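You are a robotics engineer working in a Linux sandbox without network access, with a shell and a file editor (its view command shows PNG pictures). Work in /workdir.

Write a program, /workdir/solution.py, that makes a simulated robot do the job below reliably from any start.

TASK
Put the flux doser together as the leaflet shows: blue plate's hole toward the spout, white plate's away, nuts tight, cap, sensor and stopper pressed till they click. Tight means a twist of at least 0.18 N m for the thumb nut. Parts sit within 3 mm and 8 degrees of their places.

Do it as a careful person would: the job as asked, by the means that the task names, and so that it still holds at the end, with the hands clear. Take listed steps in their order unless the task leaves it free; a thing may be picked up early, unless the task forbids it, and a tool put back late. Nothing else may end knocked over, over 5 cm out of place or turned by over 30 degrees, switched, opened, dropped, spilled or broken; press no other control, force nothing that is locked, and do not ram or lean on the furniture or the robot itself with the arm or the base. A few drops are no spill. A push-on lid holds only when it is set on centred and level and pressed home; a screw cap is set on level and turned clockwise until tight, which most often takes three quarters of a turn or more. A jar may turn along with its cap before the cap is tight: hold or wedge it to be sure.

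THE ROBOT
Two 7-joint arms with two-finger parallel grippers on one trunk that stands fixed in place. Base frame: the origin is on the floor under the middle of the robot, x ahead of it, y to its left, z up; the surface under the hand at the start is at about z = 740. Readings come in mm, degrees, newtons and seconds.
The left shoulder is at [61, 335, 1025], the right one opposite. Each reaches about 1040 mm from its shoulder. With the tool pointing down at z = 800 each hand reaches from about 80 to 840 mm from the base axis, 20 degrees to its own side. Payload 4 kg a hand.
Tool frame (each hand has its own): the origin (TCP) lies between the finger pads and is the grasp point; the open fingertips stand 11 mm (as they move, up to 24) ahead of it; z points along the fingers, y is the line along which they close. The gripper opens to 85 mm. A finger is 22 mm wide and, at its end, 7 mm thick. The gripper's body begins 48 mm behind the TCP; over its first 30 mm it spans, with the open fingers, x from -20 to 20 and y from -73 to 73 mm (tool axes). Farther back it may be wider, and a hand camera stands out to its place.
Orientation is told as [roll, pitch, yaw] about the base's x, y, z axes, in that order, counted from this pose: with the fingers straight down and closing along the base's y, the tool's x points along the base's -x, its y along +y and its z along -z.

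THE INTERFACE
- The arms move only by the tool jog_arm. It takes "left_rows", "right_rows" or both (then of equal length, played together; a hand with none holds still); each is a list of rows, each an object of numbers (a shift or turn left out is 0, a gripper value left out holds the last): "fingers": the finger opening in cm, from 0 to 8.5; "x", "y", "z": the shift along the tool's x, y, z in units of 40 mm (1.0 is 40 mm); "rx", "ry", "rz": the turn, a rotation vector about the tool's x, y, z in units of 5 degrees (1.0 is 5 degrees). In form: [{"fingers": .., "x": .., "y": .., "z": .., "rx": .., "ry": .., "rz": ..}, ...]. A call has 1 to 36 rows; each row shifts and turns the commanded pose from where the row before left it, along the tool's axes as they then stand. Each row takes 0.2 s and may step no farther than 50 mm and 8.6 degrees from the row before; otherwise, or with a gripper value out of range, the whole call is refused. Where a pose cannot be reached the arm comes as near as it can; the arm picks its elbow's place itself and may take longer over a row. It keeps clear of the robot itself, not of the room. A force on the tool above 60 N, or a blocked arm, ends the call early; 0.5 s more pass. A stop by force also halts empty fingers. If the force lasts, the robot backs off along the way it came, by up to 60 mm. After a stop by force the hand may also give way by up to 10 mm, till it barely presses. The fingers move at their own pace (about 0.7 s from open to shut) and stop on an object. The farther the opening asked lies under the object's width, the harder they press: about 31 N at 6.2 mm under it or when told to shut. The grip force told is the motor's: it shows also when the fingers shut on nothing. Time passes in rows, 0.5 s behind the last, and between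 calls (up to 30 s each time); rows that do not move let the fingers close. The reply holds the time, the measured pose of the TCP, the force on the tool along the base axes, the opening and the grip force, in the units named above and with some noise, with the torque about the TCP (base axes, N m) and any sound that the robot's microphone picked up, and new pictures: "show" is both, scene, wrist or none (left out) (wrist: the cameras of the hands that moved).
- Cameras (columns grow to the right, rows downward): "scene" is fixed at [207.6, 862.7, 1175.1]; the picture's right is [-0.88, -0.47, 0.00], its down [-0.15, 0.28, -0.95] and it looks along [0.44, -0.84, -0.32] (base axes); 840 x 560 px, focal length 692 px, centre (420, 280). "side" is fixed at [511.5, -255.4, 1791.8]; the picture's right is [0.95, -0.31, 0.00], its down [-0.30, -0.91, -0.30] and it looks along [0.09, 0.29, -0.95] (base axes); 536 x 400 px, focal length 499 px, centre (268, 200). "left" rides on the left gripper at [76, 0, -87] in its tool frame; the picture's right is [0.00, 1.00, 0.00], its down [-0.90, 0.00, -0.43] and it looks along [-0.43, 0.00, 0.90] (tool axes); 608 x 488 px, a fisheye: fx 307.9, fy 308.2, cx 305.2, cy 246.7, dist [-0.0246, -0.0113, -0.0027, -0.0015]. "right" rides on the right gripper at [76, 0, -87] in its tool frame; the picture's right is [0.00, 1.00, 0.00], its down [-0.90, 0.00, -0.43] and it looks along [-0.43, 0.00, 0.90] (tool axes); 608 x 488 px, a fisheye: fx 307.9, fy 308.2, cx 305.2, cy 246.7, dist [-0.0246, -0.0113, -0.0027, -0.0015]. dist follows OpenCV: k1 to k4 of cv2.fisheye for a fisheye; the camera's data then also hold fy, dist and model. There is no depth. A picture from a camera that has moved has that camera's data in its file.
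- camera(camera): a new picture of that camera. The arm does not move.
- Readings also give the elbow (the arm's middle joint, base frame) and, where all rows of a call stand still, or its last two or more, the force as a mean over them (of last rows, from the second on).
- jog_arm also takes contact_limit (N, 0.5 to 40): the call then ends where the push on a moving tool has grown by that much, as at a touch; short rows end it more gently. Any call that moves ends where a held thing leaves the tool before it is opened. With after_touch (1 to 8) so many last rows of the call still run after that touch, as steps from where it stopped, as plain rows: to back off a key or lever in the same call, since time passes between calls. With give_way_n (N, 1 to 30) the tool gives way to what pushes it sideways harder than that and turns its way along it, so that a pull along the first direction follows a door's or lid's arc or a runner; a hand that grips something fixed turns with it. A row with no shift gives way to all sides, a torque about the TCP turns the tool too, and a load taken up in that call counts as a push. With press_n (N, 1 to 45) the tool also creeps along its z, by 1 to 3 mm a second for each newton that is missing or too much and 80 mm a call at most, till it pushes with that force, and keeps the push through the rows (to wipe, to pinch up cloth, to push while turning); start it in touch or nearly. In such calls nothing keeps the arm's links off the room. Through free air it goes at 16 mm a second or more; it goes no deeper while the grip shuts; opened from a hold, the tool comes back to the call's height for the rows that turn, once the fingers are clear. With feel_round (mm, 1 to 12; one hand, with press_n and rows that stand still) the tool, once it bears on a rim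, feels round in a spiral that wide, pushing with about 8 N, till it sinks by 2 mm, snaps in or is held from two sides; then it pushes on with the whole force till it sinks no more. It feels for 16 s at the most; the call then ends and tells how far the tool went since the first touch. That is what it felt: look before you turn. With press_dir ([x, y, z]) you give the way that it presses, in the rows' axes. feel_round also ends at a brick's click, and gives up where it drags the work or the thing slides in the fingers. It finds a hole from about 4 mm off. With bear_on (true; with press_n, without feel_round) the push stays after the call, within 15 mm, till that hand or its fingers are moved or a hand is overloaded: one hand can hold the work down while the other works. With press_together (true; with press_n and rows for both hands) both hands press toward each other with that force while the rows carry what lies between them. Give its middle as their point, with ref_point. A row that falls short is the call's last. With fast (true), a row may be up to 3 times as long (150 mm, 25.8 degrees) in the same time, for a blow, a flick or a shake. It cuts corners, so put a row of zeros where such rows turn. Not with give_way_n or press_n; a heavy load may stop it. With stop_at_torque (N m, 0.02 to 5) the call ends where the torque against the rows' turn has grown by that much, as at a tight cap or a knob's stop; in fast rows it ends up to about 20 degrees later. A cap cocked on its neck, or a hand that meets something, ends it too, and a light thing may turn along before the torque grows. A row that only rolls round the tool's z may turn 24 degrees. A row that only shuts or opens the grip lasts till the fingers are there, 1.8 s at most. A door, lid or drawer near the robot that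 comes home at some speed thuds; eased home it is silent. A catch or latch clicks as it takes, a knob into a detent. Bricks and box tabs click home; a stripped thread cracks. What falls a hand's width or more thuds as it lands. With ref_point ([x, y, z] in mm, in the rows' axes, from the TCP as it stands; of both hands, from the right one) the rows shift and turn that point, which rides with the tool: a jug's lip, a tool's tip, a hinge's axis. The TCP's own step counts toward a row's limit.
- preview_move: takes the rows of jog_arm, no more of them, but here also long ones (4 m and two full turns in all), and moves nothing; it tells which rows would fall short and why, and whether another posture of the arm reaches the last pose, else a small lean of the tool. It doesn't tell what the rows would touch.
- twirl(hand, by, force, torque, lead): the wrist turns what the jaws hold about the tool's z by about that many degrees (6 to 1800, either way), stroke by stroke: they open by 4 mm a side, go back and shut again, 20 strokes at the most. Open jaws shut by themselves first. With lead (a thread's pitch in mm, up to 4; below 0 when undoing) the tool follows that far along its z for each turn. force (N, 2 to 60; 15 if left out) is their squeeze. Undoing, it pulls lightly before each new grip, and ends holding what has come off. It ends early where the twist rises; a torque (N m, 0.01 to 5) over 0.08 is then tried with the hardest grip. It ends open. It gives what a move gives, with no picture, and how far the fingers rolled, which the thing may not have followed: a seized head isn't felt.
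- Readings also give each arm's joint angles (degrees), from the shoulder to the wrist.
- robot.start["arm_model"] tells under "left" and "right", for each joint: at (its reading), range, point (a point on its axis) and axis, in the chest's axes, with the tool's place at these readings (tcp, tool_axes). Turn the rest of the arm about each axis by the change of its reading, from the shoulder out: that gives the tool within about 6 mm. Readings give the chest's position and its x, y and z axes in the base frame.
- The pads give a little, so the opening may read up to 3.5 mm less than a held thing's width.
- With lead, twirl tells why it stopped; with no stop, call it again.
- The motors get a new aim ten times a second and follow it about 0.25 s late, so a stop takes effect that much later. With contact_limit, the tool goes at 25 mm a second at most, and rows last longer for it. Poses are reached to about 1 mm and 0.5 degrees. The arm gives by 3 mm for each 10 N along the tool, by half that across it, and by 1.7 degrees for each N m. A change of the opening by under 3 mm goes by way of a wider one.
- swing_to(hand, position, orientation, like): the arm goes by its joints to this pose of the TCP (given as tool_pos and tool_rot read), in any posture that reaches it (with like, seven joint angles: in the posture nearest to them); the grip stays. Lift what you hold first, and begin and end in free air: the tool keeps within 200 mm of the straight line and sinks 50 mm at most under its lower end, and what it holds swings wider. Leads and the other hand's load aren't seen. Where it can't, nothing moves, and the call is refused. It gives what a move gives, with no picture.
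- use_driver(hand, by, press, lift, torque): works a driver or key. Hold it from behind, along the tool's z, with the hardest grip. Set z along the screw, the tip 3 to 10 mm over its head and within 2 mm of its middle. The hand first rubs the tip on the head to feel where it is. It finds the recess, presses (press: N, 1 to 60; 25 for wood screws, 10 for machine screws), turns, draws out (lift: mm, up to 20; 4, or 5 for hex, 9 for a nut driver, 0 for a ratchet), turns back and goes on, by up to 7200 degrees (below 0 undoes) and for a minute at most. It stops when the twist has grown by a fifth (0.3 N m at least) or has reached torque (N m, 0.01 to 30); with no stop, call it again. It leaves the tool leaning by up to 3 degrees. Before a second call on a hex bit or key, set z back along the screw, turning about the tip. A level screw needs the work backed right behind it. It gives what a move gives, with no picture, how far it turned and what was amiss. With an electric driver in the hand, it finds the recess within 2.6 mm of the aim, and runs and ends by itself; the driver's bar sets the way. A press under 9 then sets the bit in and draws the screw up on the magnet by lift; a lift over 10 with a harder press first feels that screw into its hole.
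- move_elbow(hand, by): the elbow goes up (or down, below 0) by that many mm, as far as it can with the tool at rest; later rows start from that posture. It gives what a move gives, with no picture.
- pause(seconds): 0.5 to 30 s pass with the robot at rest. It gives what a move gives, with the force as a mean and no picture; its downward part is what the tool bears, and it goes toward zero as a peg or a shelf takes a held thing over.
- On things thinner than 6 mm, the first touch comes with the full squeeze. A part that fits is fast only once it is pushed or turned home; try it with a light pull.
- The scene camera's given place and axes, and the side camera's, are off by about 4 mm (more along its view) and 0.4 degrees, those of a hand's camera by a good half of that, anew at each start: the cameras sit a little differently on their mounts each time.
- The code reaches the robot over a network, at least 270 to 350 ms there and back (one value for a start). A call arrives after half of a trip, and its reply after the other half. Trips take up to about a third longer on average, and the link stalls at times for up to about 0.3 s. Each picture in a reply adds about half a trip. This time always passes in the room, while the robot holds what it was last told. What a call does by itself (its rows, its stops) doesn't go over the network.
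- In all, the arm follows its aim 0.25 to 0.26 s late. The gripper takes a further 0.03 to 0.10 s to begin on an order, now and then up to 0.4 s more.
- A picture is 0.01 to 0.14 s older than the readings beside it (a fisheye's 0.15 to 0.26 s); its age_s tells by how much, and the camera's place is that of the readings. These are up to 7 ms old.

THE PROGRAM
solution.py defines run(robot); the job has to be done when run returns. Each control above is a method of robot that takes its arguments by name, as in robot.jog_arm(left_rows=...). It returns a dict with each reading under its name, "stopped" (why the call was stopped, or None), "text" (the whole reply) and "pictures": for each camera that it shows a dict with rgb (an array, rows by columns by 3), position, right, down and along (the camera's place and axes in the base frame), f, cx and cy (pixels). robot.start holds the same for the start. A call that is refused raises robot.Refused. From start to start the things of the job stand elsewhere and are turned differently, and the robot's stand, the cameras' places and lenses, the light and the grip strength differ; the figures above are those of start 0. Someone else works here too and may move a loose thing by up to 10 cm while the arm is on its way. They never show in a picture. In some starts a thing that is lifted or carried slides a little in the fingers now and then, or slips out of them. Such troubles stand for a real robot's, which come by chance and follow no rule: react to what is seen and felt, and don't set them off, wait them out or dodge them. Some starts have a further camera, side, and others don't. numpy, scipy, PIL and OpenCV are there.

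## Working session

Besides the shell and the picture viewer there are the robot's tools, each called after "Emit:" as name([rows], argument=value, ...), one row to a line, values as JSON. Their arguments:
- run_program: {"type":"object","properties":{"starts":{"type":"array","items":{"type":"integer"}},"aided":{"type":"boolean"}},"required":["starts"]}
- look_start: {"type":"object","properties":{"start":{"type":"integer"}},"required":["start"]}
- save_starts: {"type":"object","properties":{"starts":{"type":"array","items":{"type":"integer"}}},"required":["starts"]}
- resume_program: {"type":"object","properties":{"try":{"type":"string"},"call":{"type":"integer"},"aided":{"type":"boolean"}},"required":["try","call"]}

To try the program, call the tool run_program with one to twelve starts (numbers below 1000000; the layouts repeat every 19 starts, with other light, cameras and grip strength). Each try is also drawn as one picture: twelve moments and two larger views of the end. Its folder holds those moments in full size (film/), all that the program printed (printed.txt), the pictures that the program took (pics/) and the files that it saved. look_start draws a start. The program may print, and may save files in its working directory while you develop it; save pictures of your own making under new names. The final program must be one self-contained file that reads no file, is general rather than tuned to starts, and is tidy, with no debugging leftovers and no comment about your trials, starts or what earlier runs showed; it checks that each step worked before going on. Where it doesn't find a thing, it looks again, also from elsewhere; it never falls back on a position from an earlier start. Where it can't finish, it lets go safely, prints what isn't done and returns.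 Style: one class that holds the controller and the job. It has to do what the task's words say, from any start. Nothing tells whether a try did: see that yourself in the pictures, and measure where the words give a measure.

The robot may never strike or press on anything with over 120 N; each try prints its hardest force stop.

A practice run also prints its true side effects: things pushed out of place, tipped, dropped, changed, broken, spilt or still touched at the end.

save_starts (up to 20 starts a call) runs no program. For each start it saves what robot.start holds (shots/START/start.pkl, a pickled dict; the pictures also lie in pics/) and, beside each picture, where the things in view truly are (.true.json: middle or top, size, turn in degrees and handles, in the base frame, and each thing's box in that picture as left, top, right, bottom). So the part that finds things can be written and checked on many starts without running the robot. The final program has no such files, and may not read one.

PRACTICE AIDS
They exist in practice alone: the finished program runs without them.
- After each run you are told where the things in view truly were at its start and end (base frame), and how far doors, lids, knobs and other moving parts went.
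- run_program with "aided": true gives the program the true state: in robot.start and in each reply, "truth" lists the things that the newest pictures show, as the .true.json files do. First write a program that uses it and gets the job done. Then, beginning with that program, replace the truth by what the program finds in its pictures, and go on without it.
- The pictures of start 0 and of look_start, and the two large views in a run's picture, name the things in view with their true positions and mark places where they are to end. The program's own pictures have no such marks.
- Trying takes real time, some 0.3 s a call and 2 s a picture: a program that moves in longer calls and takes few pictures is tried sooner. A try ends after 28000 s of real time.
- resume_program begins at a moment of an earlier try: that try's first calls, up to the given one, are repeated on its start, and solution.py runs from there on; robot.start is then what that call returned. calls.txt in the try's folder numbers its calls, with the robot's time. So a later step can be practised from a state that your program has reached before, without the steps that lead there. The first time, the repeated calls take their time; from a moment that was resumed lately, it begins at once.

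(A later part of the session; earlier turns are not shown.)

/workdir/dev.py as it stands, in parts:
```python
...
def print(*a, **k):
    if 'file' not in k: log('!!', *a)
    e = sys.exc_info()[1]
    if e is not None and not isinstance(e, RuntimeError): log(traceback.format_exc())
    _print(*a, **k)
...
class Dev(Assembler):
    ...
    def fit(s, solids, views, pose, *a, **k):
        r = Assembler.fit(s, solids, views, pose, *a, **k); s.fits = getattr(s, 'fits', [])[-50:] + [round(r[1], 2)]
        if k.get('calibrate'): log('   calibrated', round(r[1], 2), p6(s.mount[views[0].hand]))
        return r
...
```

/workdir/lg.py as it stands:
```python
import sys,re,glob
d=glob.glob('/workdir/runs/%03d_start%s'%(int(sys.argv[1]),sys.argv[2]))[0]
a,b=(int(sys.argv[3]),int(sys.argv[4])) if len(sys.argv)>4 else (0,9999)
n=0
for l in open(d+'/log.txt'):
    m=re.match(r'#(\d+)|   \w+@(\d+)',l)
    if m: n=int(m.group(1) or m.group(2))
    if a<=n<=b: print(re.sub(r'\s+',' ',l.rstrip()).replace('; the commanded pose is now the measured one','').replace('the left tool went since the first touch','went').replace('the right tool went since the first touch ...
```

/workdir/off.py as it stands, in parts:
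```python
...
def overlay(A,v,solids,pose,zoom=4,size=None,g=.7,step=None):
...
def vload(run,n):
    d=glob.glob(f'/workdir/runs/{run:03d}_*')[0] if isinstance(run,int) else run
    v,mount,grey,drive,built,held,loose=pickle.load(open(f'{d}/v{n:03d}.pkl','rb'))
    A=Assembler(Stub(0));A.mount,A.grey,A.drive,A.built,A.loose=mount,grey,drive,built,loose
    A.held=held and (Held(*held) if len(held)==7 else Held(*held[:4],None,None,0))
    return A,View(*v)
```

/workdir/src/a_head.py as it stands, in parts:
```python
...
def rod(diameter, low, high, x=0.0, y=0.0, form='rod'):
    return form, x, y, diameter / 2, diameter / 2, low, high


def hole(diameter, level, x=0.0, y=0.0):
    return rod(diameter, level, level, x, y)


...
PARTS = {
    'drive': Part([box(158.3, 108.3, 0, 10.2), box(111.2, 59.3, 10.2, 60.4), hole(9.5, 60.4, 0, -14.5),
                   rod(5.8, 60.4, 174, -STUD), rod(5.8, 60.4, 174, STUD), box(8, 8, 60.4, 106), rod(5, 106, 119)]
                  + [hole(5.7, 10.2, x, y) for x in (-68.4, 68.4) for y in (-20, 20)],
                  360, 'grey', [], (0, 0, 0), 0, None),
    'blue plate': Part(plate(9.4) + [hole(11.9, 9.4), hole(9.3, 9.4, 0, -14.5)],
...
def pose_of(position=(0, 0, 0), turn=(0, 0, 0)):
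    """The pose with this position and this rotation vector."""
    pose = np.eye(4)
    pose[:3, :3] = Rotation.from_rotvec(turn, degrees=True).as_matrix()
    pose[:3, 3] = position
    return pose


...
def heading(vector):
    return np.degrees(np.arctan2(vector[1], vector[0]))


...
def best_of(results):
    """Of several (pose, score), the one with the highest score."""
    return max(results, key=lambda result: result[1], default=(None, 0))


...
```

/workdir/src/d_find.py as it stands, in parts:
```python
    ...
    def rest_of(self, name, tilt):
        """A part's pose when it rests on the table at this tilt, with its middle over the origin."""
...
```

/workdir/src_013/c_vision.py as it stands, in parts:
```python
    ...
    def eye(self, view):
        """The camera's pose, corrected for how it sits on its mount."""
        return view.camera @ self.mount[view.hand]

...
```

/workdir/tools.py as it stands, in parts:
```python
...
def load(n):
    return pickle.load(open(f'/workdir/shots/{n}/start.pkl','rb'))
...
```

```bash
cd /workdir; grep -h -o "out of reach[^|]*" runs/01[2-4]*/log.txt | sed 's/[0-9.]\+/N/g' | sort | uniq -c | sort -rn | head -20
```

```text
     50 out of reach, approached as far as the arm can: row N (row N: joint N, N at its end (N is at the shoulder); short by N mm and N degrees)
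     25 out of reach, approached as far as the arm can: row N (row N: joint N at its end (N is at the shoulder); short by N mm and N degrees)
     13 out of reachN
```

```bash
cd /workdir && python3 - <<'E'
import pickle
s=pickle.load(open('shots/0/start.pkl','rb'))
print(s.keys())
import pprint; pprint.pprint(s['arm_model'],width=200)
print(s['text'])
E
grep -rh "preview" runs/*/calls.txt | head -3; grep -l preview_move *.py
```

```text
dict_keys(['stopped', 'text', 'time', 'left_tool_pos', 'left_tool_rot', 'left_contact_force', 'left_wrist_torque', 'left_width', 'left_grip_force', 'left_joint angles', 'left_elbow', 'right_tool_pos', 'right_tool_rot', 'right_contact_force', 'right_wrist_torque', 'right_width', 'right_grip_force', 'right_joint angles', 'right_elbow', 'chest position', 'chest axes', 'pictures', 'arm_model'])
{'left': {'at': [7.87, 18.49, -29.12, 74.1, 8.88, 89.62, 144.21],
          'axis': [[0.0, 0.0, -1.0], [0.1369, 0.9906, 0.0], [0.3142, -0.0434, 0.9484], [0.5767, 0.8023, -0.1543], [0.8114, -0.5845, -0.0067], [0.5845, 0.8114, 0.0], [0.0, 0.0, -1.0]],
          'point': [[60.0, 330.0, -128.4], [60.7, 335.3, 0.0], [127.7, 332.5, 199.5], [190.1, 318.3, 400.0], [355.6, 191.3, 399.6], [441.4, 129.3, 398.9], [441.3, 129.1, 231.5]],
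          'range': [[-175.0, 175.0], [-126.0, 126.0], [-175.0, 175.0], [2.0, 145.0], [-175.0, 175.0], [-117.0, 117.0], [-175.0, 175.0]],
          'slides': [False, False, False, False, False, False, False],
          'tcp': [441.3, 129.1, 89.4],
          'tool_axes': [[-1.0, -0.0004, 0.0], [-0.0004, 1.0, 0.0], [0.0, 0.0, -1.0]]},
 'right': {'at': [-25.21, 29.8, -62.92, 79.95, 26.34, 85.86, 143.7],
           'axis': [[0.0, 0.0, 1.0], [0.4259, 0.9048, 0.0], [-0.4496, 0.2116, -0.8678], [-0.5051, 0.741, 0.4424], [-0.8039, -0.5905, 0.0713], [-0.5921, 0.8059, -0.0001], [-0.0008, -0.0005, 1.0]],
           'point': [[60.0, -330.0, -128.4], [57.7, -334.9, 0.0], [149.6, -385.2, 182.6], [241.0, -425.0, 367.9], [405.3, -297.2, 355.9], [490.3, -234.5, 348.4], [490.4, -234.2, 180.9]],
           'range': [[-175.0, 175.0], [-126.0, 126.0], [-175.0, 175.0], [2.0, 145.0], [-175.0, 175.0], [-117.0, 117.0], [-175.0, 175.0]],
           'slides': [False, False, False, False, False, False, False],
           'tcp': [490.5, -234.2, 38.9],
           'tool_axes': [[-1.0, -0.0001, -0.0008], [-0.0001, 1.0, 0.0005], [0.0008, 0.0005, -1.0]]}}
time: 0.0
left_tool_pos: [441.3, 129.4, 1114.2]
left_tool_rot: [0.0, 0.0, 0.0]
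left_contact_force: [0.0, -0.5, -0.6]
left_wrist_torque: [0.02, -0.03, 0.0]
left_width: 85.2
left_grip_force: 0.0
left_joint angles: [7.9, 18.5, -29.1, 74.1, 8.9, 89.6, 144.2]
left_elbow: [191.7, 316.9, 1421.5]
right_tool_pos: [490.6, -234.1, 1063.6]
right_tool_rot: [0.0, 0.0, 0.0]
right_contact_force: [-0.2, -0.4, -1.0]
right_wrist_torque: [0.0, -0.04, 0.01]
right_width: 85.3
right_grip_force: 0.1
right_joint angles: [-25.2, 29.8, -62.9, 79.9, 26.3, 85.9, 143.7]
right_elbow: [240.6, -423.6, 1392.2]
chest position: [-0.1, 0.1, 1024.8]
chest axes: [[1.0, 0.0004, 0.0], [-0.0004, 1.0, 0.0], [0.0, 0.0, 1.0]]
```

```bash
cd /workdir && for s in 53 54 55 56 57 61 63; do echo "== $s"; grep -n -B1 -m3 "out of reach" runs/014_start$s/log.txt | cut -c1-330; done
```

```text
== 53
164-CHECKPOINT 60 True 129 cpu 0
165:#130 404 jog l rows=19 436.5 9.5 861.2 / -6.0 56.8 130.6 w25.5 q -7 87 -85 145 -30 -91 87 left hand out of reach, approached as far as the arm can: row 3 (row 3: joint 4 at its end (1 is at the shoulder); short by 11.0 mm and 2.0 degrees)
--
167-#131 408 jog l rows=14 707.0 -118.5 917.0 / 66.9 50.1 -108.4 w35.6 q 21 99 -96 78 -4 -99 54 
168:#132 411 jog l rows=36 857.9 -64.5 945.6 / 69.9 26.9 -76.1 w35.6 q 43 90 -106 3 -3 -71 35 left hand out of reach, approached as far as the arm can: row 7 (row 7: joint 4 at its end (1 is at the shoulder); short by 19.0 mm and 5.0 degrees)
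--
206-== pick barrel 0.4 left [ 0.    0.   46.33  0.    0.    0.  ] at [679.48 114.31 740.  ] tilt 0
207:#160 519 jog r rows=33 394.6 -302.8 876.5 / -3.1 6.8 -98.5 w25.0 right hand out of reach, approached as far as the arm can: row 24 (row 24: joint 6, 7 at its end (1 is at the shoulder); short by 9.0 mm and 2.0 degrees)
== 54
58-#59 177 jog r rows=1 429.8 -178.6 788.0 / -0.2 -0.3 -149.9 w18.1 
59:#60 181 jog r rows=15 517.5 -244.5 859.6 / 4.4 47.3 -165.0 w18.1 q 2 32 -13 145 -10 -45 14 right hand out of reach, approached as far as the arm can: row 11 (row 11: joint 4 at its end (1 is at the shoulder); short by 14.0 mm and 6.0 degrees)
--
61-#61 183 jog r rows=3 imit=10 506.6 -229.9 902.2 / 6.1 38.1 -162.0 w18.1 q 13 17 -2 136 -25 -13 26 
62:#62 187 jog r rows=9 528.0 -247.4 887.5 / 3.7 51.8 -166.3 w18.1 q -17 35 -38 145 -22 -52 30 right hand out of reach, approached as far as the arm can: row 6 (row 6: joint 4 at its end (1 is at the shoulder); short by 4.0 mm and 2.0 degrees)
--
64-#63 190 jog r rows=5 imit=10 525.8 -237.1 947.3 / 5.1 46.2 -164.1 w18.1 q -15 16 -34 136 -36 -21 40 
65:#64 195 jog r rows=7 537.2 -253.4 912.0 / 1.7 55.6 -169.0 w18.1 q -38 67 -85 144 -43 -82 71 right hand out of reach, approached as far as the arm can: row 5 (row 5: joint 4 at its end (1 is at the shoulder); short by 23.0 mm and 0.0 degrees)
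== 55
73-#71 228 jog l rows=1 416.2 -250.2 766.4 / 0.3 -25.1 16.2 w18.3 
74:#72 237 jog l rows=28 527.5 195.8 865.6 / -23.5 52.3 142.4 w18.3 q -22 84 -85 144 142 105 -92 left hand out of reach, approached as far as the arm can: row 23 (row 23: joint 4 at its end (1 is at the shoulder); short by 11.0 mm and 2.0 degrees)
--
76-#73 240 jog l rows=4 imit=10 516.2 151.0 904.4 / -33.5 44.2 129.3 w18.3 q -13 68 -86 139 125 98 -91 
77:#74 242 jog l rows=10 533.2 207.9 889.6 / -18.1 54.9 149.0 w18.3 q -26 78 -86 145 139 98 -98 left hand out of reach, approached as far as the arm can: row 7 (row 7: joint 4 at its end (1 is at the shoulder); short by 15.0 mm and 4.0 degrees)
--
79-#75 246 jog l rows=5 imit=10 529.4 169.4 946.7 / -26.9 49.6 138.3 w18.3 q -21 66 -94 138 122 95 -90 
80:#76 249 jog l rows=9 541.7 228.6 910.1 / -9.6 57.5 158.8 w18.3 q -33 73 -86 144 139 90 -102 left hand out of reach, approached as far as the arm can: row 7 (row 7: joint 4 at its end (1 is at the shoulder); short by 31.0 mm and 0.0 degrees)
== 56
180-CHECKPOINT 60 True 143 cpu 1
181:#144 478 jog l rows=19 395.8 222.5 914.8 / -19.4 14.1 77.7 w25.8 left hand out of reach, approached as far as the arm can: row 12 (row 12: joint 6, 7 at its end (1 is at the shoulder); short by 38.0 mm and 7.0 degrees)
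== 57
== 61
== 63
168-#138 491 jog r rows=6 392.0 159.6 828.9 / -0.1 -50.6 120.0 w25.3 q -2 86 -82 87 -133 -45 54 
169:#139 497 jog r rows=31 380.0 -263.8 899.2 / -6.3 10.4 -92.3 w25.3 right hand out of reach, approached as far as the arm can: row 23 (row 23: joint 6, 7 at its end (1 is at the shoulder); short by 15.0 mm and 3.0 degrees)
--
173-== pick barrel 0.4 right [ 0.    0.   46.33  0.    0.    0.  ] at [ 479.87 -107.32  740.  ] tilt 0
174:#140 500 jog r rows=14 378.1 -266.4 896.7 / -4.7 10.3 -91.4 w25.3 right hand out of reach, approached as far as the arm can: row 9 (row 9: joint 6, 7 at its end (1 is at the shoulder); short by 11.0 mm and 2.0 degrees)
--
177-== pick barrel 0.4 right [ 0.    0.   46.33  0.    0.    0.  ] at [ 479.87 -107.32  740.  ] tilt 0
178:#142 507 jog r rows=17 387.6 -268.4 893.5 / -2.0 9.7 -92.1 w35.6 right hand out of reach, approached as far as the arm can: row 12 (row 12: joint 6, 7 at its end (1 is at the shoulder); short by 12.0 mm and 3.0 degrees)
```

```bash
cd /workdir && grep -h -i "slipped out\|Trouble" runs/013_*/printed.txt runs/012_*/printed.txt runs/014_start{58,59,60,62,64}/printed.txt | sort | uniq -c | sort -rn | head -20; python3 lg.py 14 57 60 150 | cut -c1-170
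```

```text
     20 Trouble: the second nut is not where it was.
     15 Trouble: the second nut is nowhere to be seen.
     14 Trouble: the holder does not come level.
     13 Trouble: the drive is nowhere to be seen.
      8 Trouble: the sensor is not where it was.
      7 Trouble: the sensor is nowhere to be seen.
      7 Trouble: the second nut is out of reach.
      7 Trouble: the first nut is not where it was.
      6 Trouble: the first nut is out of reach.
      5 Trouble: the second nut does not show on its seat.
      5 Trouble: the fingers missed the white plate.
      4 Trouble: the barrel is not where it was.
      2 Trouble: the first nut is nowhere to be seen.
      2 Trouble: the first nut does not show on its seat.
      2 Trouble: the fingers missed the wheel.
      2 Trouble: the cap is not where it was.
      1 Trouble: the white plate slipped out of the fingers.
      1 Trouble: the white plate is not where it was.
      1 Trouble: the wheel is not where it was.
      1 Trouble: the wheel does not go in.
#60 182 jog l rows=5 494.9 -186.0 859.9 / -0.5 60.1 129.7 w27.4 q 53 46 5 114 2 -41 -5
CHECKPOINT 60 True 60 cpu 1
#61 188 jog l rows=22 380.1 400.0 1078.8 / 0.1 0.0 44.8 w27.4
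#62 194 swi l 380.0 399.7 1080.2 / 0.2 0.1 44.9 w27.4
#63 197 jog r rows=11 517.9 -205.8 964.5 / -0.1 0.1 -41.1 w85.4
 detect@64 sensor 0 0.34 [ 508.2 -201.24] TRUE sensor off [ 4.8 -5.8 -19.8] tilt 90
 detect@64 sensor 90 0.65 [ 529.82 -225.69] TRUE sensor off [ 2.3 -2.8 0. ] tilt 90
== pick sensor 22.9 right [-19.55 0. 41.51 0. 65. 180. ] at [ 529.82 -225.69 748.99] tilt 89 to [ 530. -225. 740.] tilt 0
#65 202 jog r rows=9 502.1 -194.3 833.8 / 0.0 -25.2 -48.3 w35.9
 close@66 [ 1.32 -2.22] -0.3 score 0.56 TRUE sensor off [ 0.9 -0.7 0. ] tilt 90
#67 206 jog r rows=8 imit=5 503.2 -197.3 769.1 / 0.0 -25.1 -48.3 w35.9
#68 208 jog r rows=1 503.1 -197.4 768.9 / 0.0 -25.1 -48.3 w17.8
#69 216 jog r rows=34 519.7 -242.3 811.7 / -0.1 64.9 -120.0 w17.8 q -67 84 -63 121 6 4 95
 held@70 moved [-0.23 0.14 -0.01] [-0. 0. 0.] shares 0.46 0.56 TRUE sensor off [ 0.2 0.3 -0.9] tilt 0 own tilt 0.3
#71 220 jog r rows=10 imit=3 519.8 -241.7 782.4 / 0.7 64.6 -119.6 w17.8 q -66 88 -61 120 8 3 96 TOUCH 10
#72 222 jog r rows=6 519.4 -242.2 847.2 / 0.7 64.6 -119.7 w27.6 q -67 79 -66 123 5 5 91
#73 226 jog r rows=18 379.8 -401.3 1079.6 / 0.3 0.0 -44.9 w27.6
#74 231 swi r 380.4 -400.1 1080.2 / -0.2 0.3 -45.1 w27.6
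#75 235 jog r rows=12 550.7 -246.5 965.8 / 0.2 -0.1 -46.9 w84.8
 detect@76 sensor 0 0.29 [ 529.59 -224.63] TRUE sensor off [ 0.4 -0.4 0.2] tilt 0
 detect@76 sensor 90 0.00
#77 242 jog r rows=28 508.9 -202.6 964.2 / 0.1 0.4 133.2 w84.8
 detect@78 sensor 0 0.00
 detect@78 sensor 90 0.00
#79 250 jog r rows=29 380.2 -401.5 1080.3 / 0.1 0.1 -44.9 w84.8
#80 254 jog l rows=8 429.7 340.1 984.9 / 0.2 0.1 34.9 w85.1
#82 257 jog l rows=10 619.8 370.5 985.9 / -0.4 -0.1 34.9 w85.1
#84 260 jog l rows=9 770.9 379.3 1029.1 / -0.1 -19.9 35.1 w85.1
#86 264 jog l rows=12 760.2 135.0 1030.2 / -0.1 -19.9 35.2 w85.1
#88 268 jog l rows=9 620.6 111.2 984.7 / 0.1 0.1 35.2 w85.1
#90 271 jog l rows=10 430.1 99.9 984.7 / 0.0 -0.1 35.1 w85.1
#92 275 jog l rows=13 379.9 398.8 1080.1 / 0.0 0.1 44.8 w85.1
#93 277 jog r rows=7 429.9 -340.0 985.4 / 0.2 0.2 -35.1 w84.8
#95 281 jog r rows=10 620.1 -370.8 985.0 / -0.1 -0.1 -35.1 w85.0
#97 284 jog r rows=9 769.5 -380.2 1030.7 / 0.0 -19.9 -35.1 w85.0
#99 288 jog r rows=12 759.3 -133.8 1030.1 / 0.0 -19.9 -35.1 w84.8
#101 291 jog r rows=9 619.5 -109.7 985.6 / -0.2 0.1 -34.9 w84.8
#103 295 jog r rows=10 429.8 -100.9 984.8 / -0.1 -0.1 -35.0 w85.0
 detect@104 sensor 0 0.58 [ 529.74 -224.87] TRUE sensor off [ 0.3 -0.1 0.2] tilt 0
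 detect@104 sensor 90 0.06 [ 517.61 -203.85] TRUE sensor off [-3.4 2.9 20. ] tilt 0
CHECKPOINT sensor True 104 cpu 19
######## topple stopper
== pick stopper 0.0 right [ 0. 0. 39.7 0. 0. 0. ] at [ 599.94 -173.38 740. ] tilt 0
#105 315 jog r rows=25 600.1 -173.9 844.2 / -0.2 0.0 -164.9 w33.6
 close@106 [ 0.13 -0.38] 0.0 score 0.74 TRUE stopper off [-0.1 -0.2 0.3] tilt 0
#107 319 jog r rows=7 imit=5 600.3 -174.4 779.4 / -0.2 0.0 -164.9 w33.6
#108 321 jog r rows=1 600.4 -174.1 780.1 / 0.3 0.1 -164.9 w15.6
#109 327 jog r rows=22 419.2 234.8 801.6 / 0.2 59.9 -122.1 w15.6 q 33 62 -34 113 -12 -52 37
#110 329 jog r rows=5 419.7 234.5 859.8 / 0.2 59.8 -122.1 w25.5 q 32 54 -36 114 -17 -46 38
CHECKPOINT 60 True 110 cpu 0
#111 334 jog r rows=23 380.8 -401.3 1079.4 / 0.0 0.0 -45.1 w25.5
#112 338 swi r 380.1 -400.0 1079.6 / -0.2 0.1 -44.9 w25.5
#113 341 jog l rows=9 440.9 256.8 964.8 / 0.1 0.0 44.8 w85.1
 detect@114 stopper 0 0.30 [412.62 222.28] TRUE stopper off [-1.6 -4.3 -2.7] tilt 109
 detect@114 stopper 107 0.62 [417.31 231.22] TRUE stopper off [ 0.5 -0.9 0.6] tilt 109
 detect@114 stopper 67 0.59 [417.18 230.19] TRUE stopper off [ 0.6 -0.5 -1.8] tilt 109
== pick stopper 8.4 left [-17.13 0. 17.98 180. 75. -0. ] at [417.31 231.22 755.75] tilt 106 to [410. 253.07 748.01] tilt 67
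#115 348 jog l rows=9 406.5 211.9 832.0 / 0.2 -2.0 61.3 w33.7
 close@116 [ 0.1 -0.67] -0.5 score 0.56 TRUE stopper off [ 0.5 -0.3 0.6] tilt 109
#117 353 jog l rows=8 imit=5 407.3 211.6 766.9 / 0.1 -2.0 60.8 w33.7
#118 354 jog l rows=1 407.3 211.6 767.1 / 0.1 -2.0 60.3 w25.7
!! Trouble: the fingers missed the stopper.
#119 356 jog l rows=6 407.4 212.1 835.7 / 0.0 -2.0 60.3 w35.0
#120 359 jog l rows=8 425.5 260.5 966.4 / 0.0 0.0 73.7 w84.9
 detect@121 stopper 0 0.38 [410.63 208.98] TRUE stopper off [ 0.4 10. -2.7] tilt 108
 detect@121 stopper 107 0.56 [416.71 231.14] TRUE stopper off [0.9 0.3 0.6] tilt 108
 detect@121 stopper 67 0.59 [416.3 230.46] TRUE stopper off [ 0.8 0.6 -1.8] tilt 108
== pick stopper 21.4 right [ -6.1 0. 39.67 0. -35. 0. ] at [416.3 230.46 748.01] tilt 67 to [410. 225. 740.] tilt 0
#122 364 jog l rows=9 378.5 401.4 1079.2 / 0.0 -0.2 45.2 w84.9
#123 370 jog r rows=23 402.9 200.3 835.2 / -0.1 32.1 -117.2 w34.4
 close@124 [ 1.01 -0.16] -0.5 score 0.53 TRUE stopper off [-0.1 0.7 -1.8] tilt 108
#125 374 jog r rows=8 imit=5 401.3 199.2 768.9 / -0.1 32.1 -117.2 w34.4
#126 376 jog r rows=1 401.2 199.2 769.0 / -0.1 32.1 -117.2 w14.1
#127 381 jog r rows=20 404.9 227.6 810.1 / -0.6 -35.4 -14.7 w14.1 q 82 60 18 63 22 58 79
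 held@128 moved [ 0.38 0.12 -0.01] [-0. -0. -0.] shares 0.2 0.27 TRUE stopper off [ 0.8 -1. -4.2] tilt 41 own tilt 0.5
#129 384 jog r rows=10 imit=3 405.2 226.8 786.8 / -0.5 -35.4 -14.7 w14.1 q 82 62 18 63 23 56 78 TOUCH 8
#130 387 jog r rows=6 405.6 226.4 852.4 / -0.2 -35.1 -14.9 w23.6 q 81 57 17 62 23 62 81
#131 392 jog r rows=22 379.1 -399.5 1080.7 / -0.1 0.0 -44.7 w23.6
#132 395 swi r 379.6 -400.4 1079.5 / -0.1 0.0 -45.2 w23.6
#133 398 jog l rows=9 418.0 254.1 962.9 / 0.0 -0.1 72.9 w84.9
 detect@134 stopper 0 0.42 [420.36 207.83] TRUE stopper off [ 3.6 -0.8 -2.7] tilt 109
 detect@134 stopper 107 0.61 [410.29 209.17] TRUE stopper off [-0.2 0.1 0.6] tilt 109
 detect@134 stopper 67 0.54 [411.06 209.74] TRUE stopper off [-0.2 0.4 -1.8] tilt 109
== pick stopper 8.2 left [-17.13 0. 17.98 180. 75. -0. ] at [410.29 209.17 755.75] tilt 107 to [410. 253.07 748.01] tilt 67
#135 406 jog l rows=19 432.0 206.5 831.1 / -0.2 -2.0 170.6 w34.0
 close@136 [ 0.31 -0.24] -0.1 score 0.53 TRUE stopper off [-0.5 0.4 0.6] tilt 109
#137 411 jog l rows=7 imit=5 432.3 206.2 766.2 / -0.2 -2.1 170.6 w34.0
#138 412 jog l rows=1 432.4 206.2 766.4 / -0.2 -2.0 170.6 w25.7
!! Trouble: the fingers missed the stopper.
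#139 415 jog l rows=6 433.0 206.7 835.0 / -0.2 -2.0 170.5 w36.4
#140 419 jog l rows=15 405.0 239.3 964.8 / -0.3 0.2 100.1 w84.7
 detect@141 stopper 0 0.35 [420.38 209.14] TRUE stopper off [ 3.6 -1.1 -2.7] tilt 108
 detect@141 stopper 107 0.62 [410.32 210.46] TRUE stopper off [-0.2 -0.1 0.6] tilt 108
 detect@141 stopper 67 0.65 [411.78 211.25] TRUE stopper off [-0.8 0.4 -1.8] tilt 108
== pick stopper 24.5 left [-17.1 0. 33.99 0. 65. 180. ] at [411.78 211.25 748.01] tilt 67 to [410. 225. 740.] tilt 0
#142 425 jog l rows=14 435.5 205.0 841.2 / 0.0 -2.1 164.4 w34.5
 close@143 [-3.3 -0.11] 4.2 score 0.40 TRUE stopper off [ 2.2 -0.5 -1.8] tilt 108
#144 430 jog l rows=8 imit=5 431.8 206.6 776.6 / -0.1 -2.1 168.8 w34.5
#145 431 jog l rows=1 432.0 206.7 776.8 / -0.1 -2.1 168.8 w25.5
!! Trouble: the fingers missed the stopper.
#146 433 jog l rows=5 432.1 206.7 835.1 / -0.1 -2.0 168.8 w35.6
#147 439 jog l rows=23 433.4 231.5 965.2 / -0.1 0.2 40.7 w85.2
 detect@148 stopper 0 0.44 [420.42 209.97] TRUE stopper off [ 3.6 -1. -2.7] tilt 108
 detect@148 stopper 107 0.60 [410.59 211.62] TRUE stopper off [-0.4 -0.1 0.6] tilt 108
 detect@148 stopper 67 0.55 [410.97 212.47] TRUE stopper off [ 0. 0.2 -1.8] tilt 108
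== pick stopper 8.2 left [-17.13 0. 17.98 180. 75. -0. ] at [410.59 211.62 755.75] tilt 107 to [410. 253.07 748.01] tilt 67
#149 448 jog l rows=23 432.8 207.7 832.4 / -0.2 -2.2 169.5 w34.0
 close@150 [-0.27 -0.73] 0.7 score 0.57 TRUE stopper off [-0.2 0.5 0.6] tilt 108
```

```bash
cd /workdir && for s in 57 61 63; do echo "=== $s"; awk '/topple cap/{f=1} /topple barrel/{f=0} f' runs/014_start$s/log.txt | grep -v "^#.*\(swi\|1079\|1080\)" | grep "pick\|held@\|close@\|Trouble\|TOUCH\|detect@.* cap \(90\|0\) 0.[4-9]" | sed 's/  */ /g' | cut -c1-170 | head -32; done
```

```text
=== 57
== pick cap 0.9 left [ 0. 0. 27.2 0. 0. 0. ] at [511.79 367.6 740. ] tilt 0
 close@176 [ 0.2 -0.01] 0.0 score 0.80 TRUE cap off [ 0. 0.4 -1. ] tilt 0
 detect@182 cap 0 0.48 [725.53 111.83] TRUE cap off [1.5 0.2 0. ] tilt 88
 detect@182 cap 90 0.48 [731.87 114.94] TRUE cap off [2.4 0.4 0.2] tilt 88
== pick cap 39.4 left [-15.86 0. -8.68 180. -60. 180. ] at [725.25 111.87 755. ] tilt 180 to [453.06 232.24 747.8 ] tilt 89
 close@184 [ 0.62 -0.27] -0.0 score 0.36 TRUE cap off [1.1 0.4 1. ] tilt 88
!! Trouble: the fingers missed the cap.
 detect@189 cap 0 0.44 [725.24 111.87] TRUE cap off [-0.2 0.1 0. ] tilt 87
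 detect@189 cap 90 0.56 [730.76 114.72] TRUE cap off [1.4 0.7 0.2] tilt 87
== pick cap 54.5 left [-20.96 0. 18.35 0. 60. 180. ] at [730.76 114.72 747.8 ] tilt 89 to [590. 90. 740.] tilt 0
 close@191 [3.15 1.55] 0.8 score 0.41 TRUE cap off [-1.7 -0.7 0.2] tilt 87
 held@195 moved [ 0.11 -0.02 -0.01] [-0. 0. -0.] shares 0.22 0.28 TRUE cap off [-0.8 0.4 2.1] tilt 89 own tilt 0.3
#196 603 jog l rows=10 imit=3 579.3 107.5 761.5 / -1.1 60.4 119.4 w14.9 q -42 90 -65 114 -22 -15 117 TOUCH 9 
 detect@201 cap 0 0.43 [586.29 89.73] TRUE cap off [0.7 0.3 0. ] tilt 88
 detect@201 cap 90 0.66 [590.26 83.03] TRUE cap off [ 0.5 -0.1 0.2] tilt 88
== pick cap 50.4 left [-17.16 0. 23.78 0. -35. 0. ] at [590.26 83.03 747.8 ] tilt 89 to [590. 90. 740.] tilt 0
 close@203 [-1.07 -0.19] 2.0 score 0.48 TRUE cap off [1.8 0.3 0.2] tilt 88
 held@208 moved [-0.05 0.02 1.7 ] [ 0.03 16.95 0. ] shares 0.27 0.71 TRUE cap off [-3.5 -1.6 1.3] tilt 88 own tilt 16.7
#209 644 jog l rows=12 imit=3 568.8 78.4 763.7 / -0.1 -52.0 29.8 w15.1 q 77 66 42 100 39 22 55 TOUCH 11
 detect@212 cap 0 0.45 [585.78 88.48] TRUE cap off [ 1.2 -0.5 0. ] tilt 90
 detect@212 cap 90 0.65 [579.45 85.51] TRUE cap off [ 0.4 -1.1 0.2] tilt 90
== pick cap 62.1 left [-20.96 0. 18.35 0. 60. 180. ] at [579.45 85.51 747.8 ] tilt 89 to [590. 90. 740.] tilt 0
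 close@214 [3.4 1.07] -2.2 score 0.40 TRUE cap off [-3.1 -1.9 0.2] tilt 90
 held@219 moved [ 0.6 -0.23 0.01] [ 0. -0. -0.] shares 0.25 0.25 TRUE cap off [-1.1 1.1 -5. ] tilt 90 own tilt 0.3
#220 681 jog l rows=10 imit=3 579.3 108.5 762.5 / 0.0 60.2 120.0 w15.1 q -38 81 -54 114 26 -14 61 TOUCH 9 
 detect@223 cap 0 0.45 [588.53 91.18] TRUE cap off [0.5 0.8 0. ] tilt 90
 detect@223 cap 90 0.67 [592. 84.73] TRUE cap off [ 0.3 -0. 0.2] tilt 90
== pick cap 52.6 left [-18.62 0. 22.22 0. -40. 0. ] at [592. 84.73 747.8 ] tilt 89 to [590. 90. 740.] tilt 0
 close@225 [-0.34 0.45] 1.4 score 0.41 TRUE cap off [ 0.8 -0.4 0.2] tilt 90
 held@229 moved [ 0.46 -0.04 -0.14] [ 0.01 11.76 0. ] shares 0.25 0.48 TRUE cap off [-0.9 1.3 -0.2] tilt 92 own tilt 11.9
#230 712 jog l rows=11 imit=3 584.0 112.1 763.7 / 0.3 -51.5 -75.0 w15.2 q -27 67 -40 102 -51 18 -45 TOUCH 10
=== 61
== pick cap 0.1 left [ 0. 0. 27.2 0. 0. 0. ] at [456.22 188.07 740. ] tilt 0
 close@147 [ 0.39 -0.01] -0.0 score 0.79 TRUE cap off [-0.6 -0.1 -1. ] tilt 0
 detect@153 cap 0 0.55 [549.1 177.71] TRUE cap off [-0.1 0.3 -1. ] tilt 180
 detect@153 cap 90 0.48 [541.16 178.36] TRUE cap off [-0.2 -0.3 -0.8] tilt 180
== pick cap 39.8 right [-15.86 0. -8.68 180. -60. 180. ] at [548.83 177.48 755. ] tilt 180 to [533.75 158.5 747.8 ] tilt 89
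 close@156 [0.06 0.28] 0.0 score 0.88 TRUE cap off [0.1 0.2 0. ] tilt 180
 held@160 moved [ 0.26 -0.37 0.07] [ 0. -0. -0.] shares 0.53 0.71 TRUE cap off [-0.1 -0.2 0.6] tilt 90 own tilt 89.8
#161 512 jog r rows=10 imit=3 538.0 151.1 766.5 / -0.4 -30.4 120.4 w15.7 hardest press of base, trunk or arm so far: 45 N | TOUCH 10
 detect@166 cap 0 0.46 [529.78 162.06] TRUE cap off [0.2 0.9 0. ] tilt 88
 detect@166 cap 90 0.54 [535.5 166.18] TRUE cap off [1. 1.5 0.2] tilt 88
== pick cap 6.2 right [-21.86 0. 10.1 0. -80. 0. ] at [535.5 166.18 747.8 ] tilt 89 to [537.24 166.94 747.8 ] tilt 89
 close@169 [0.8 0.54] -1.5 score 0.41 TRUE cap off [0.3 0.8 0.2] tilt 88
 held@173 moved [-1.77 -0.03 4.62] [ 0.02 -22.11 -0. ] shares 0.18 0.79 TRUE cap off [1. 0.7 2.5] tilt 89 own tilt 68.3
#174 556 jog r rows=11 imit=3 519.6 162.1 767.6 / 0.1 32.5 -164.7 w15.3 hardest press of base, trunk or arm so far: 45 N | TOUCH 11
 detect@179 cap 0 0.43 [531.82 165.28] TRUE cap off [ 0.2 -0.3 0. ] tilt 88
 detect@179 cap 90 0.56 [524.97 164.32] TRUE cap off [-0.9 -0.2 0.2] tilt 88
== pick cap 62.9 left [-20.96 0. 18.35 0. 60. 180. ] at [524.97 164.32 747.8 ] tilt 89 to [530. 165. 740.] tilt 0
 close@181 [3.52 0.46] 6.3 score 0.45 TRUE cap off [-4.3 -1.5 0.2] tilt 88
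 held@185 moved [-0.33 0.03 -0.01] [ 0. 0. -0.] shares 0.2 0.28 TRUE cap off [-0.3 0.1 -3.8] tilt 92 own tilt 0.4
#186 597 jog l rows=10 imit=3 519.2 183.1 762.3 / 0.0 60.2 120.2 w15.3 q -55 85 -57 123 7 -10 91 hardest press of base, trunk or arm so far: 45 N | TOUCH 9 
 detect@189 cap 90 0.73 [531.98 157.6 ] TRUE cap off [0.5 0.2 0.2] tilt 88
== pick cap 49.1 left [-16.06 0. 26.07 0. -30. 0. ] at [531.98 157.6 747.8 ] tilt 89 to [530. 165. 740.] tilt 0
 close@191 [-0.2 1.33] -1.1 score 0.43 TRUE cap off [ 0.6 -1.2 0.2] tilt 88
 held@196 moved [-0.82 0.08 -0.01] [0. 0. 0.] shares 0.26 0.4 TRUE cap off [-1.3 -0.6 -2.3] tilt 91 own tilt 0.2
#197 630 jog l rows=10 imit=3 514.0 160.2 768.7 / 0.1 -29.8 14.7 w15.4 hardest press of base, trunk or arm so far: 45 N | TOUCH 10
 detect@200 cap 0 0.40 [528.06 164.42] TRUE cap off [-0.1 -0.4 0. ] tilt 88
 detect@200 cap 90 0.54 [534.82 165.91] TRUE cap off [ 1. -0.3 0.2] tilt 88
== pick cap 48.9 right [-16.06 0. 26.07 0. -30. 0. ] at [534.82 165.91 747.8 ] tilt 89 to [530. 165. 740.] tilt 0
 close@204 [-0.42 0.6 ] 0.7 score 0.48 TRUE cap off [ 1.4 -0.8 0.2] tilt 88
 held@208 moved [ 0.05 -0. -0.01] [-0. -0. -0.] shares 0.33 0.51 TRUE cap off [ 0.2 -0.4 -2.1] tilt 90 own tilt 0.2
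#209 668 jog r rows=10 imit=3 538.0 150.4 767.7 / 0.0 -30.2 119.9 w15.2 hardest press of base, trunk or arm so far: 45 N | TOUCH 10
=== 63
== pick cap 18.9 left [ 6.67 0. 29.29 0. 16. 0. ] at [853.16 256.2 740. ] tilt 0 to [380. 180. 740.] tilt 0
 close@94 [ 0.48 -0.3 ] 0.0 score 0.89 TRUE cap off [-0.6 0.1 -1. ] tilt 0
 detect@102 cap 0 0.54 [641.27 216.8 ] TRUE cap off [-1.3 0.2 0. ] tilt 90
 detect@102 cap 90 0.65 [639.23 209.34] TRUE cap off [ 0.1 -0.3 0.2] tilt 90
== pick cap 55.7 left [-20.96 0. 18.35 0. 60. 180. ] at [639.23 209.34 747.8 ] tilt 89 to [380. 180. 740.] tilt 0
 close@104 [1.15 0.18] -1.1 score 0.44 TRUE cap off [-1.2 -0.5 0.2] tilt 90
 held@108 moved [0.08 0.11 0.01] [-0. -0. -0.] shares 0.27 0.3 TRUE cap off [-0.2 0.3 0.5] tilt 91 own tilt 0.3
#109 382 jog l rows=10 imit=3 362.5 164.4 761.5 / 0.0 60.1 -135.4 w15.4 q 94 65 30 119 39 38 -156 TOUCH 10
 detect@112 cap 0 0.41 [379.4 178.69] TRUE cap off [-0.4 1.3 0. ] tilt 90
 detect@112 cap 90 0.63 [373.8 173.95] TRUE cap off [-0.9 0.9 0.2] tilt 90
== pick cap 60.7 left [-20.96 0. 18.35 0. 60. 180. ] at [373.8 173.95 747.8 ] tilt 89 to [380. 180. 740.] tilt 0
 close@116 [2.26 2.31] 1.7 score 0.46 TRUE cap off [-3. -1.6 0.2] tilt 90
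 held@120 moved [0.13 0.08 0.01] [ 0. 0. -0.] shares 0.19 0.34 TRUE cap off [-0.9 -0.1 -3.6] tilt 90 own tilt 0.0
#121 427 jog l rows=10 imit=3 365.1 165.8 761.6 / -0.2 59.8 -135.2 w14.9 q 93 65 30 119 39 38 -156 TOUCH 9 
 detect@124 cap 0 0.43 [377.05 175.98] TRUE cap off [-0.1 1. 0. ] tilt 88
 detect@124 cap 90 0.63 [372.06 170.77] TRUE cap off [-0.6 0.5 0.2] tilt 88
== pick cap 60.1 left [-20.96 0. 18.35 0. 60. 180. ] at [372.06 170.77 747.8 ] tilt 89 to [380. 165. 740.] tilt 0
 close@128 [13.34 15.07] -175.7 score 0.45 TRUE cap off [-3.3 -2.7 0.2] tilt 88
!! Trouble: the cap lies differently than it seemed.
== pick cap 49.9 right [-17.16 0. 23.78 0. -35. 0. ] at [385.4 185.83 747.8 ] tilt 89 to [380. 180. 740.] tilt 0
 close@132 [-3.74 -3.93] -1.8 score 0.45 TRUE cap off [0.7 1.1 0.2] tilt 88
 held@136 moved [0.58 0.09 2.36] [ 0.04 15.66 0. ] shares 0.37 0.75 TRUE cap off [ 2.1 -2.8 0.8] tilt 88 own tilt 15.9
#137 488 jog r rows=11 imit=3 392.4 159.6 764.1 / -0.1 -50.7 120.0 w15.2 q -2 92 -78 86 -130 -42 58 TOUCH 10
!! Trouble: the right hand was held up on its way.
```

```bash
cd /workdir && cat > t17.py <<'E'
from off import *
ims=[]
for run,n in ((57,201),(57,203),(57,212),(61,189),(63,112)):
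    d=f'/workdir/runs/014_start{run}'
    A,v=vload(d,n)
    t=[t for t in pickle.load(open(f'{d}/t{n:03d}.pkl','rb')) if 'cap' in t['name']][0]
    print(t)
    res=[]
    for yaw in range(0,360,15):
        p=pose_of((*t['centre'][:2],0),(0,0,yaw))@A.rest_of('cap',90)
        res.append(A.fit(PARTS['cap'].solids,[v],p,(4,4,0,0,0,10),axes=np.eye(4)))
    print([round(r[1],2) for r in res])
    p,s=best_of(res); print(heading(p[:,2]),s)
    ims.append(overlay(A,v,PARTS['cap'].solids,p,zoom=None,size=240))
cv2.imwrite('pics/a.png',np.hstack(ims)[...,::-1])
E
export OMP_NUM_THREADS=1 OPENBLAS_NUM_THREADS=1; python3 t17.py
```

```text
{'name': 'shaft cap', 'centre': [587.0, 90.0, 748.0], 'size': [16.0, 16.0, 15.0], 'yaw': -54.0, 'tilt': 88, 'foot_top_z': [737.0, 759.0]}
[0.47, 0.62, 0.68, 0.62, 0.4, 0.43, 0.39, 0.62, 0.7, 0.66, 0.42, 0.33, 0.34, 0.46, 0.51, 0.53, 0.33, 0.29, 0.3, 0.45, 0.58, 0.47, 0.39, 0.35]
123.93725101194738 0.7033567448257204
{'name': 'shaft cap', 'centre': [587.0, 90.0, 748.0], 'size': [16.0, 16.0, 15.0], 'yaw': -54.0, 'tilt': 88, 'foot_top_z': [737.0, 759.0]}
[0.27, 0.55, 0.57, 0.53, 0.24, 0.29, 0.24, 0.36, 0.48, 0.43, 0.29, 0.3, 0.28, 0.39, 0.6, 0.59, 0.3, 0.37, 0.32, 0.27, 0.35, 0.32, 0.27, 0.26]
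-147.71891941126776 0.597894117464387
{'name': 'shaft cap', 'centre': [587.0, 88.0, 748.0], 'size': [16.0, 16.0, 15.0], 'yaw': 29.0, 'tilt': 90, 'foot_top_z': [739.0, 757.0]}
[0.31, 0.6, 0.65, 0.59, 0.39, 0.41, 0.37, 0.64, 0.69, 0.67, 0.36, 0.35, 0.34, 0.5, 0.54, 0.49, 0.29, 0.31, 0.4, 0.57, 0.65, 0.54, 0.32, 0.38]
120.371275721022 0.6854769849339626
{'name': 'shaft cap', 'centre': [529.0, 165.0, 748.0], 'size': [16.0, 16.0, 15.0], 'yaw': -64.0, 'tilt': 88, 'foot_top_z': [737.0, 759.0]}
[0.33, 0.61, 0.62, 0.5, 0.38, 0.4, 0.38, 0.74, 0.73, 0.52, 0.4, 0.38, 0.38, 0.52, 0.53, 0.41, 0.35, 0.35, 0.43, 0.55, 0.59, 0.46, 0.38, 0.33]
115.3006131896309 0.7383057325921467
{'name': 'shaft cap', 'centre': [379.0, 180.0, 748.0], 'size': [16.0, 16.0, 15.0], 'yaw': 42.0, 'tilt': 90, 'foot_top_z': [739.0, 757.0]}
[0.42, 0.42, 0.63, 0.62, 0.51, 0.3, 0.45, 0.37, 0.59, 0.61, 0.51, 0.38, 0.32, 0.32, 0.58, 0.6, 0.47, 0.34, 0.42, 0.35, 0.64, 0.7, 0.56, 0.41]
-47.84439174581379 0.7006840083149226
```

View /workdir/pics/a.png

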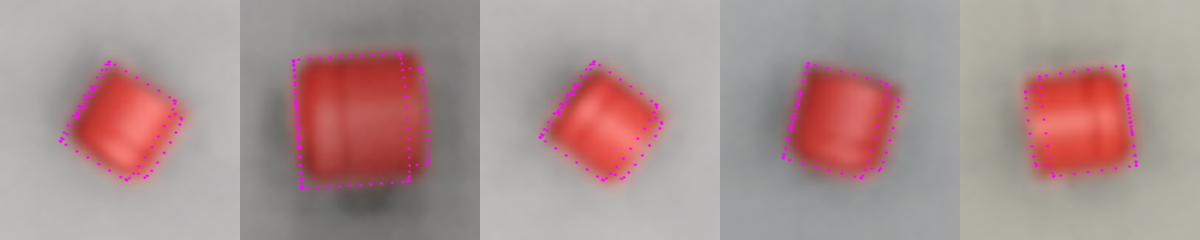

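```bash
cd /workdir && cat > t17.py <<'E'
from off import *
ims=[]
for run,n in ((57,176),(61,147),(63,94),(61,156),(61,160)):
    d=f'/workdir/runs/014_start{run}'
    A,v=vload(d,n)
    t=[t for t in pickle.load(open(f'{d}/t{n:03d}.pkl','rb')) if 'cap' in t['name']][0]
    print(t)
    p=pose_of((*t['centre'][:2],0))@A.rest_of('cap',180 if t.get('tilt',0)>150 else 0) if not A.held else v.tool@A.held.pose
    p,s=A.fit(PARTS['cap'].solids,[v],p,(4,4,0,0,0,0),axes=np.eye(4))
    ims.append(np.vstack([overlay(A,v,PARTS['cap'].solids,p,zoom=None,size=240,step=30,g=.6),overlay(A,v,[hole(15.6,10.5),hole(15.6,4.5),rod(15.5,0,15)],p,zoom=None,size=240,g=.6)]))
cv2.imwrite('pics/a.png',np.hstack(ims)[...,::-1])
E
export OMP_NUM_THREADS=1 OPENBLAS_NUM_THREADS=1; python3 t17.py
```

```text
{'name': 'shaft cap', 'centre': [512.0, 368.0, 747.0], 'size': [16.0, 16.0, 15.0], 'yaw': 17.0, 'tilt': 0, 'foot_top_z': [740.0, 755.0]}
{'name': 'shaft cap', 'centre': [456.0, 188.0, 747.0], 'size': [16.0, 16.0, 15.0], 'yaw': 133.0, 'tilt': 0, 'foot_top_z': [740.0, 755.0]}
{'name': 'shaft cap', 'centre': [853.0, 256.0, 747.0], 'size': [16.0, 16.0, 15.0], 'yaw': 36.0, 'tilt': 0, 'foot_top_z': [740.0, 755.0]}
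{'name': 'shaft cap', 'centre': [549.0, 178.0, 747.0], 'size': [16.0, 16.0, 15.0], 'yaw': -21.0, 'tilt': 180, 'foot_top_z': [740.0, 755.0]}
{'name': 'shaft cap', 'centre': [529.0, 165.0, 778.0], 'size': [16.0, 16.0, 15.0], 'yaw': -150.0, 'tilt': 90, 'foot_top_z': [767.0, 789.0]}
```

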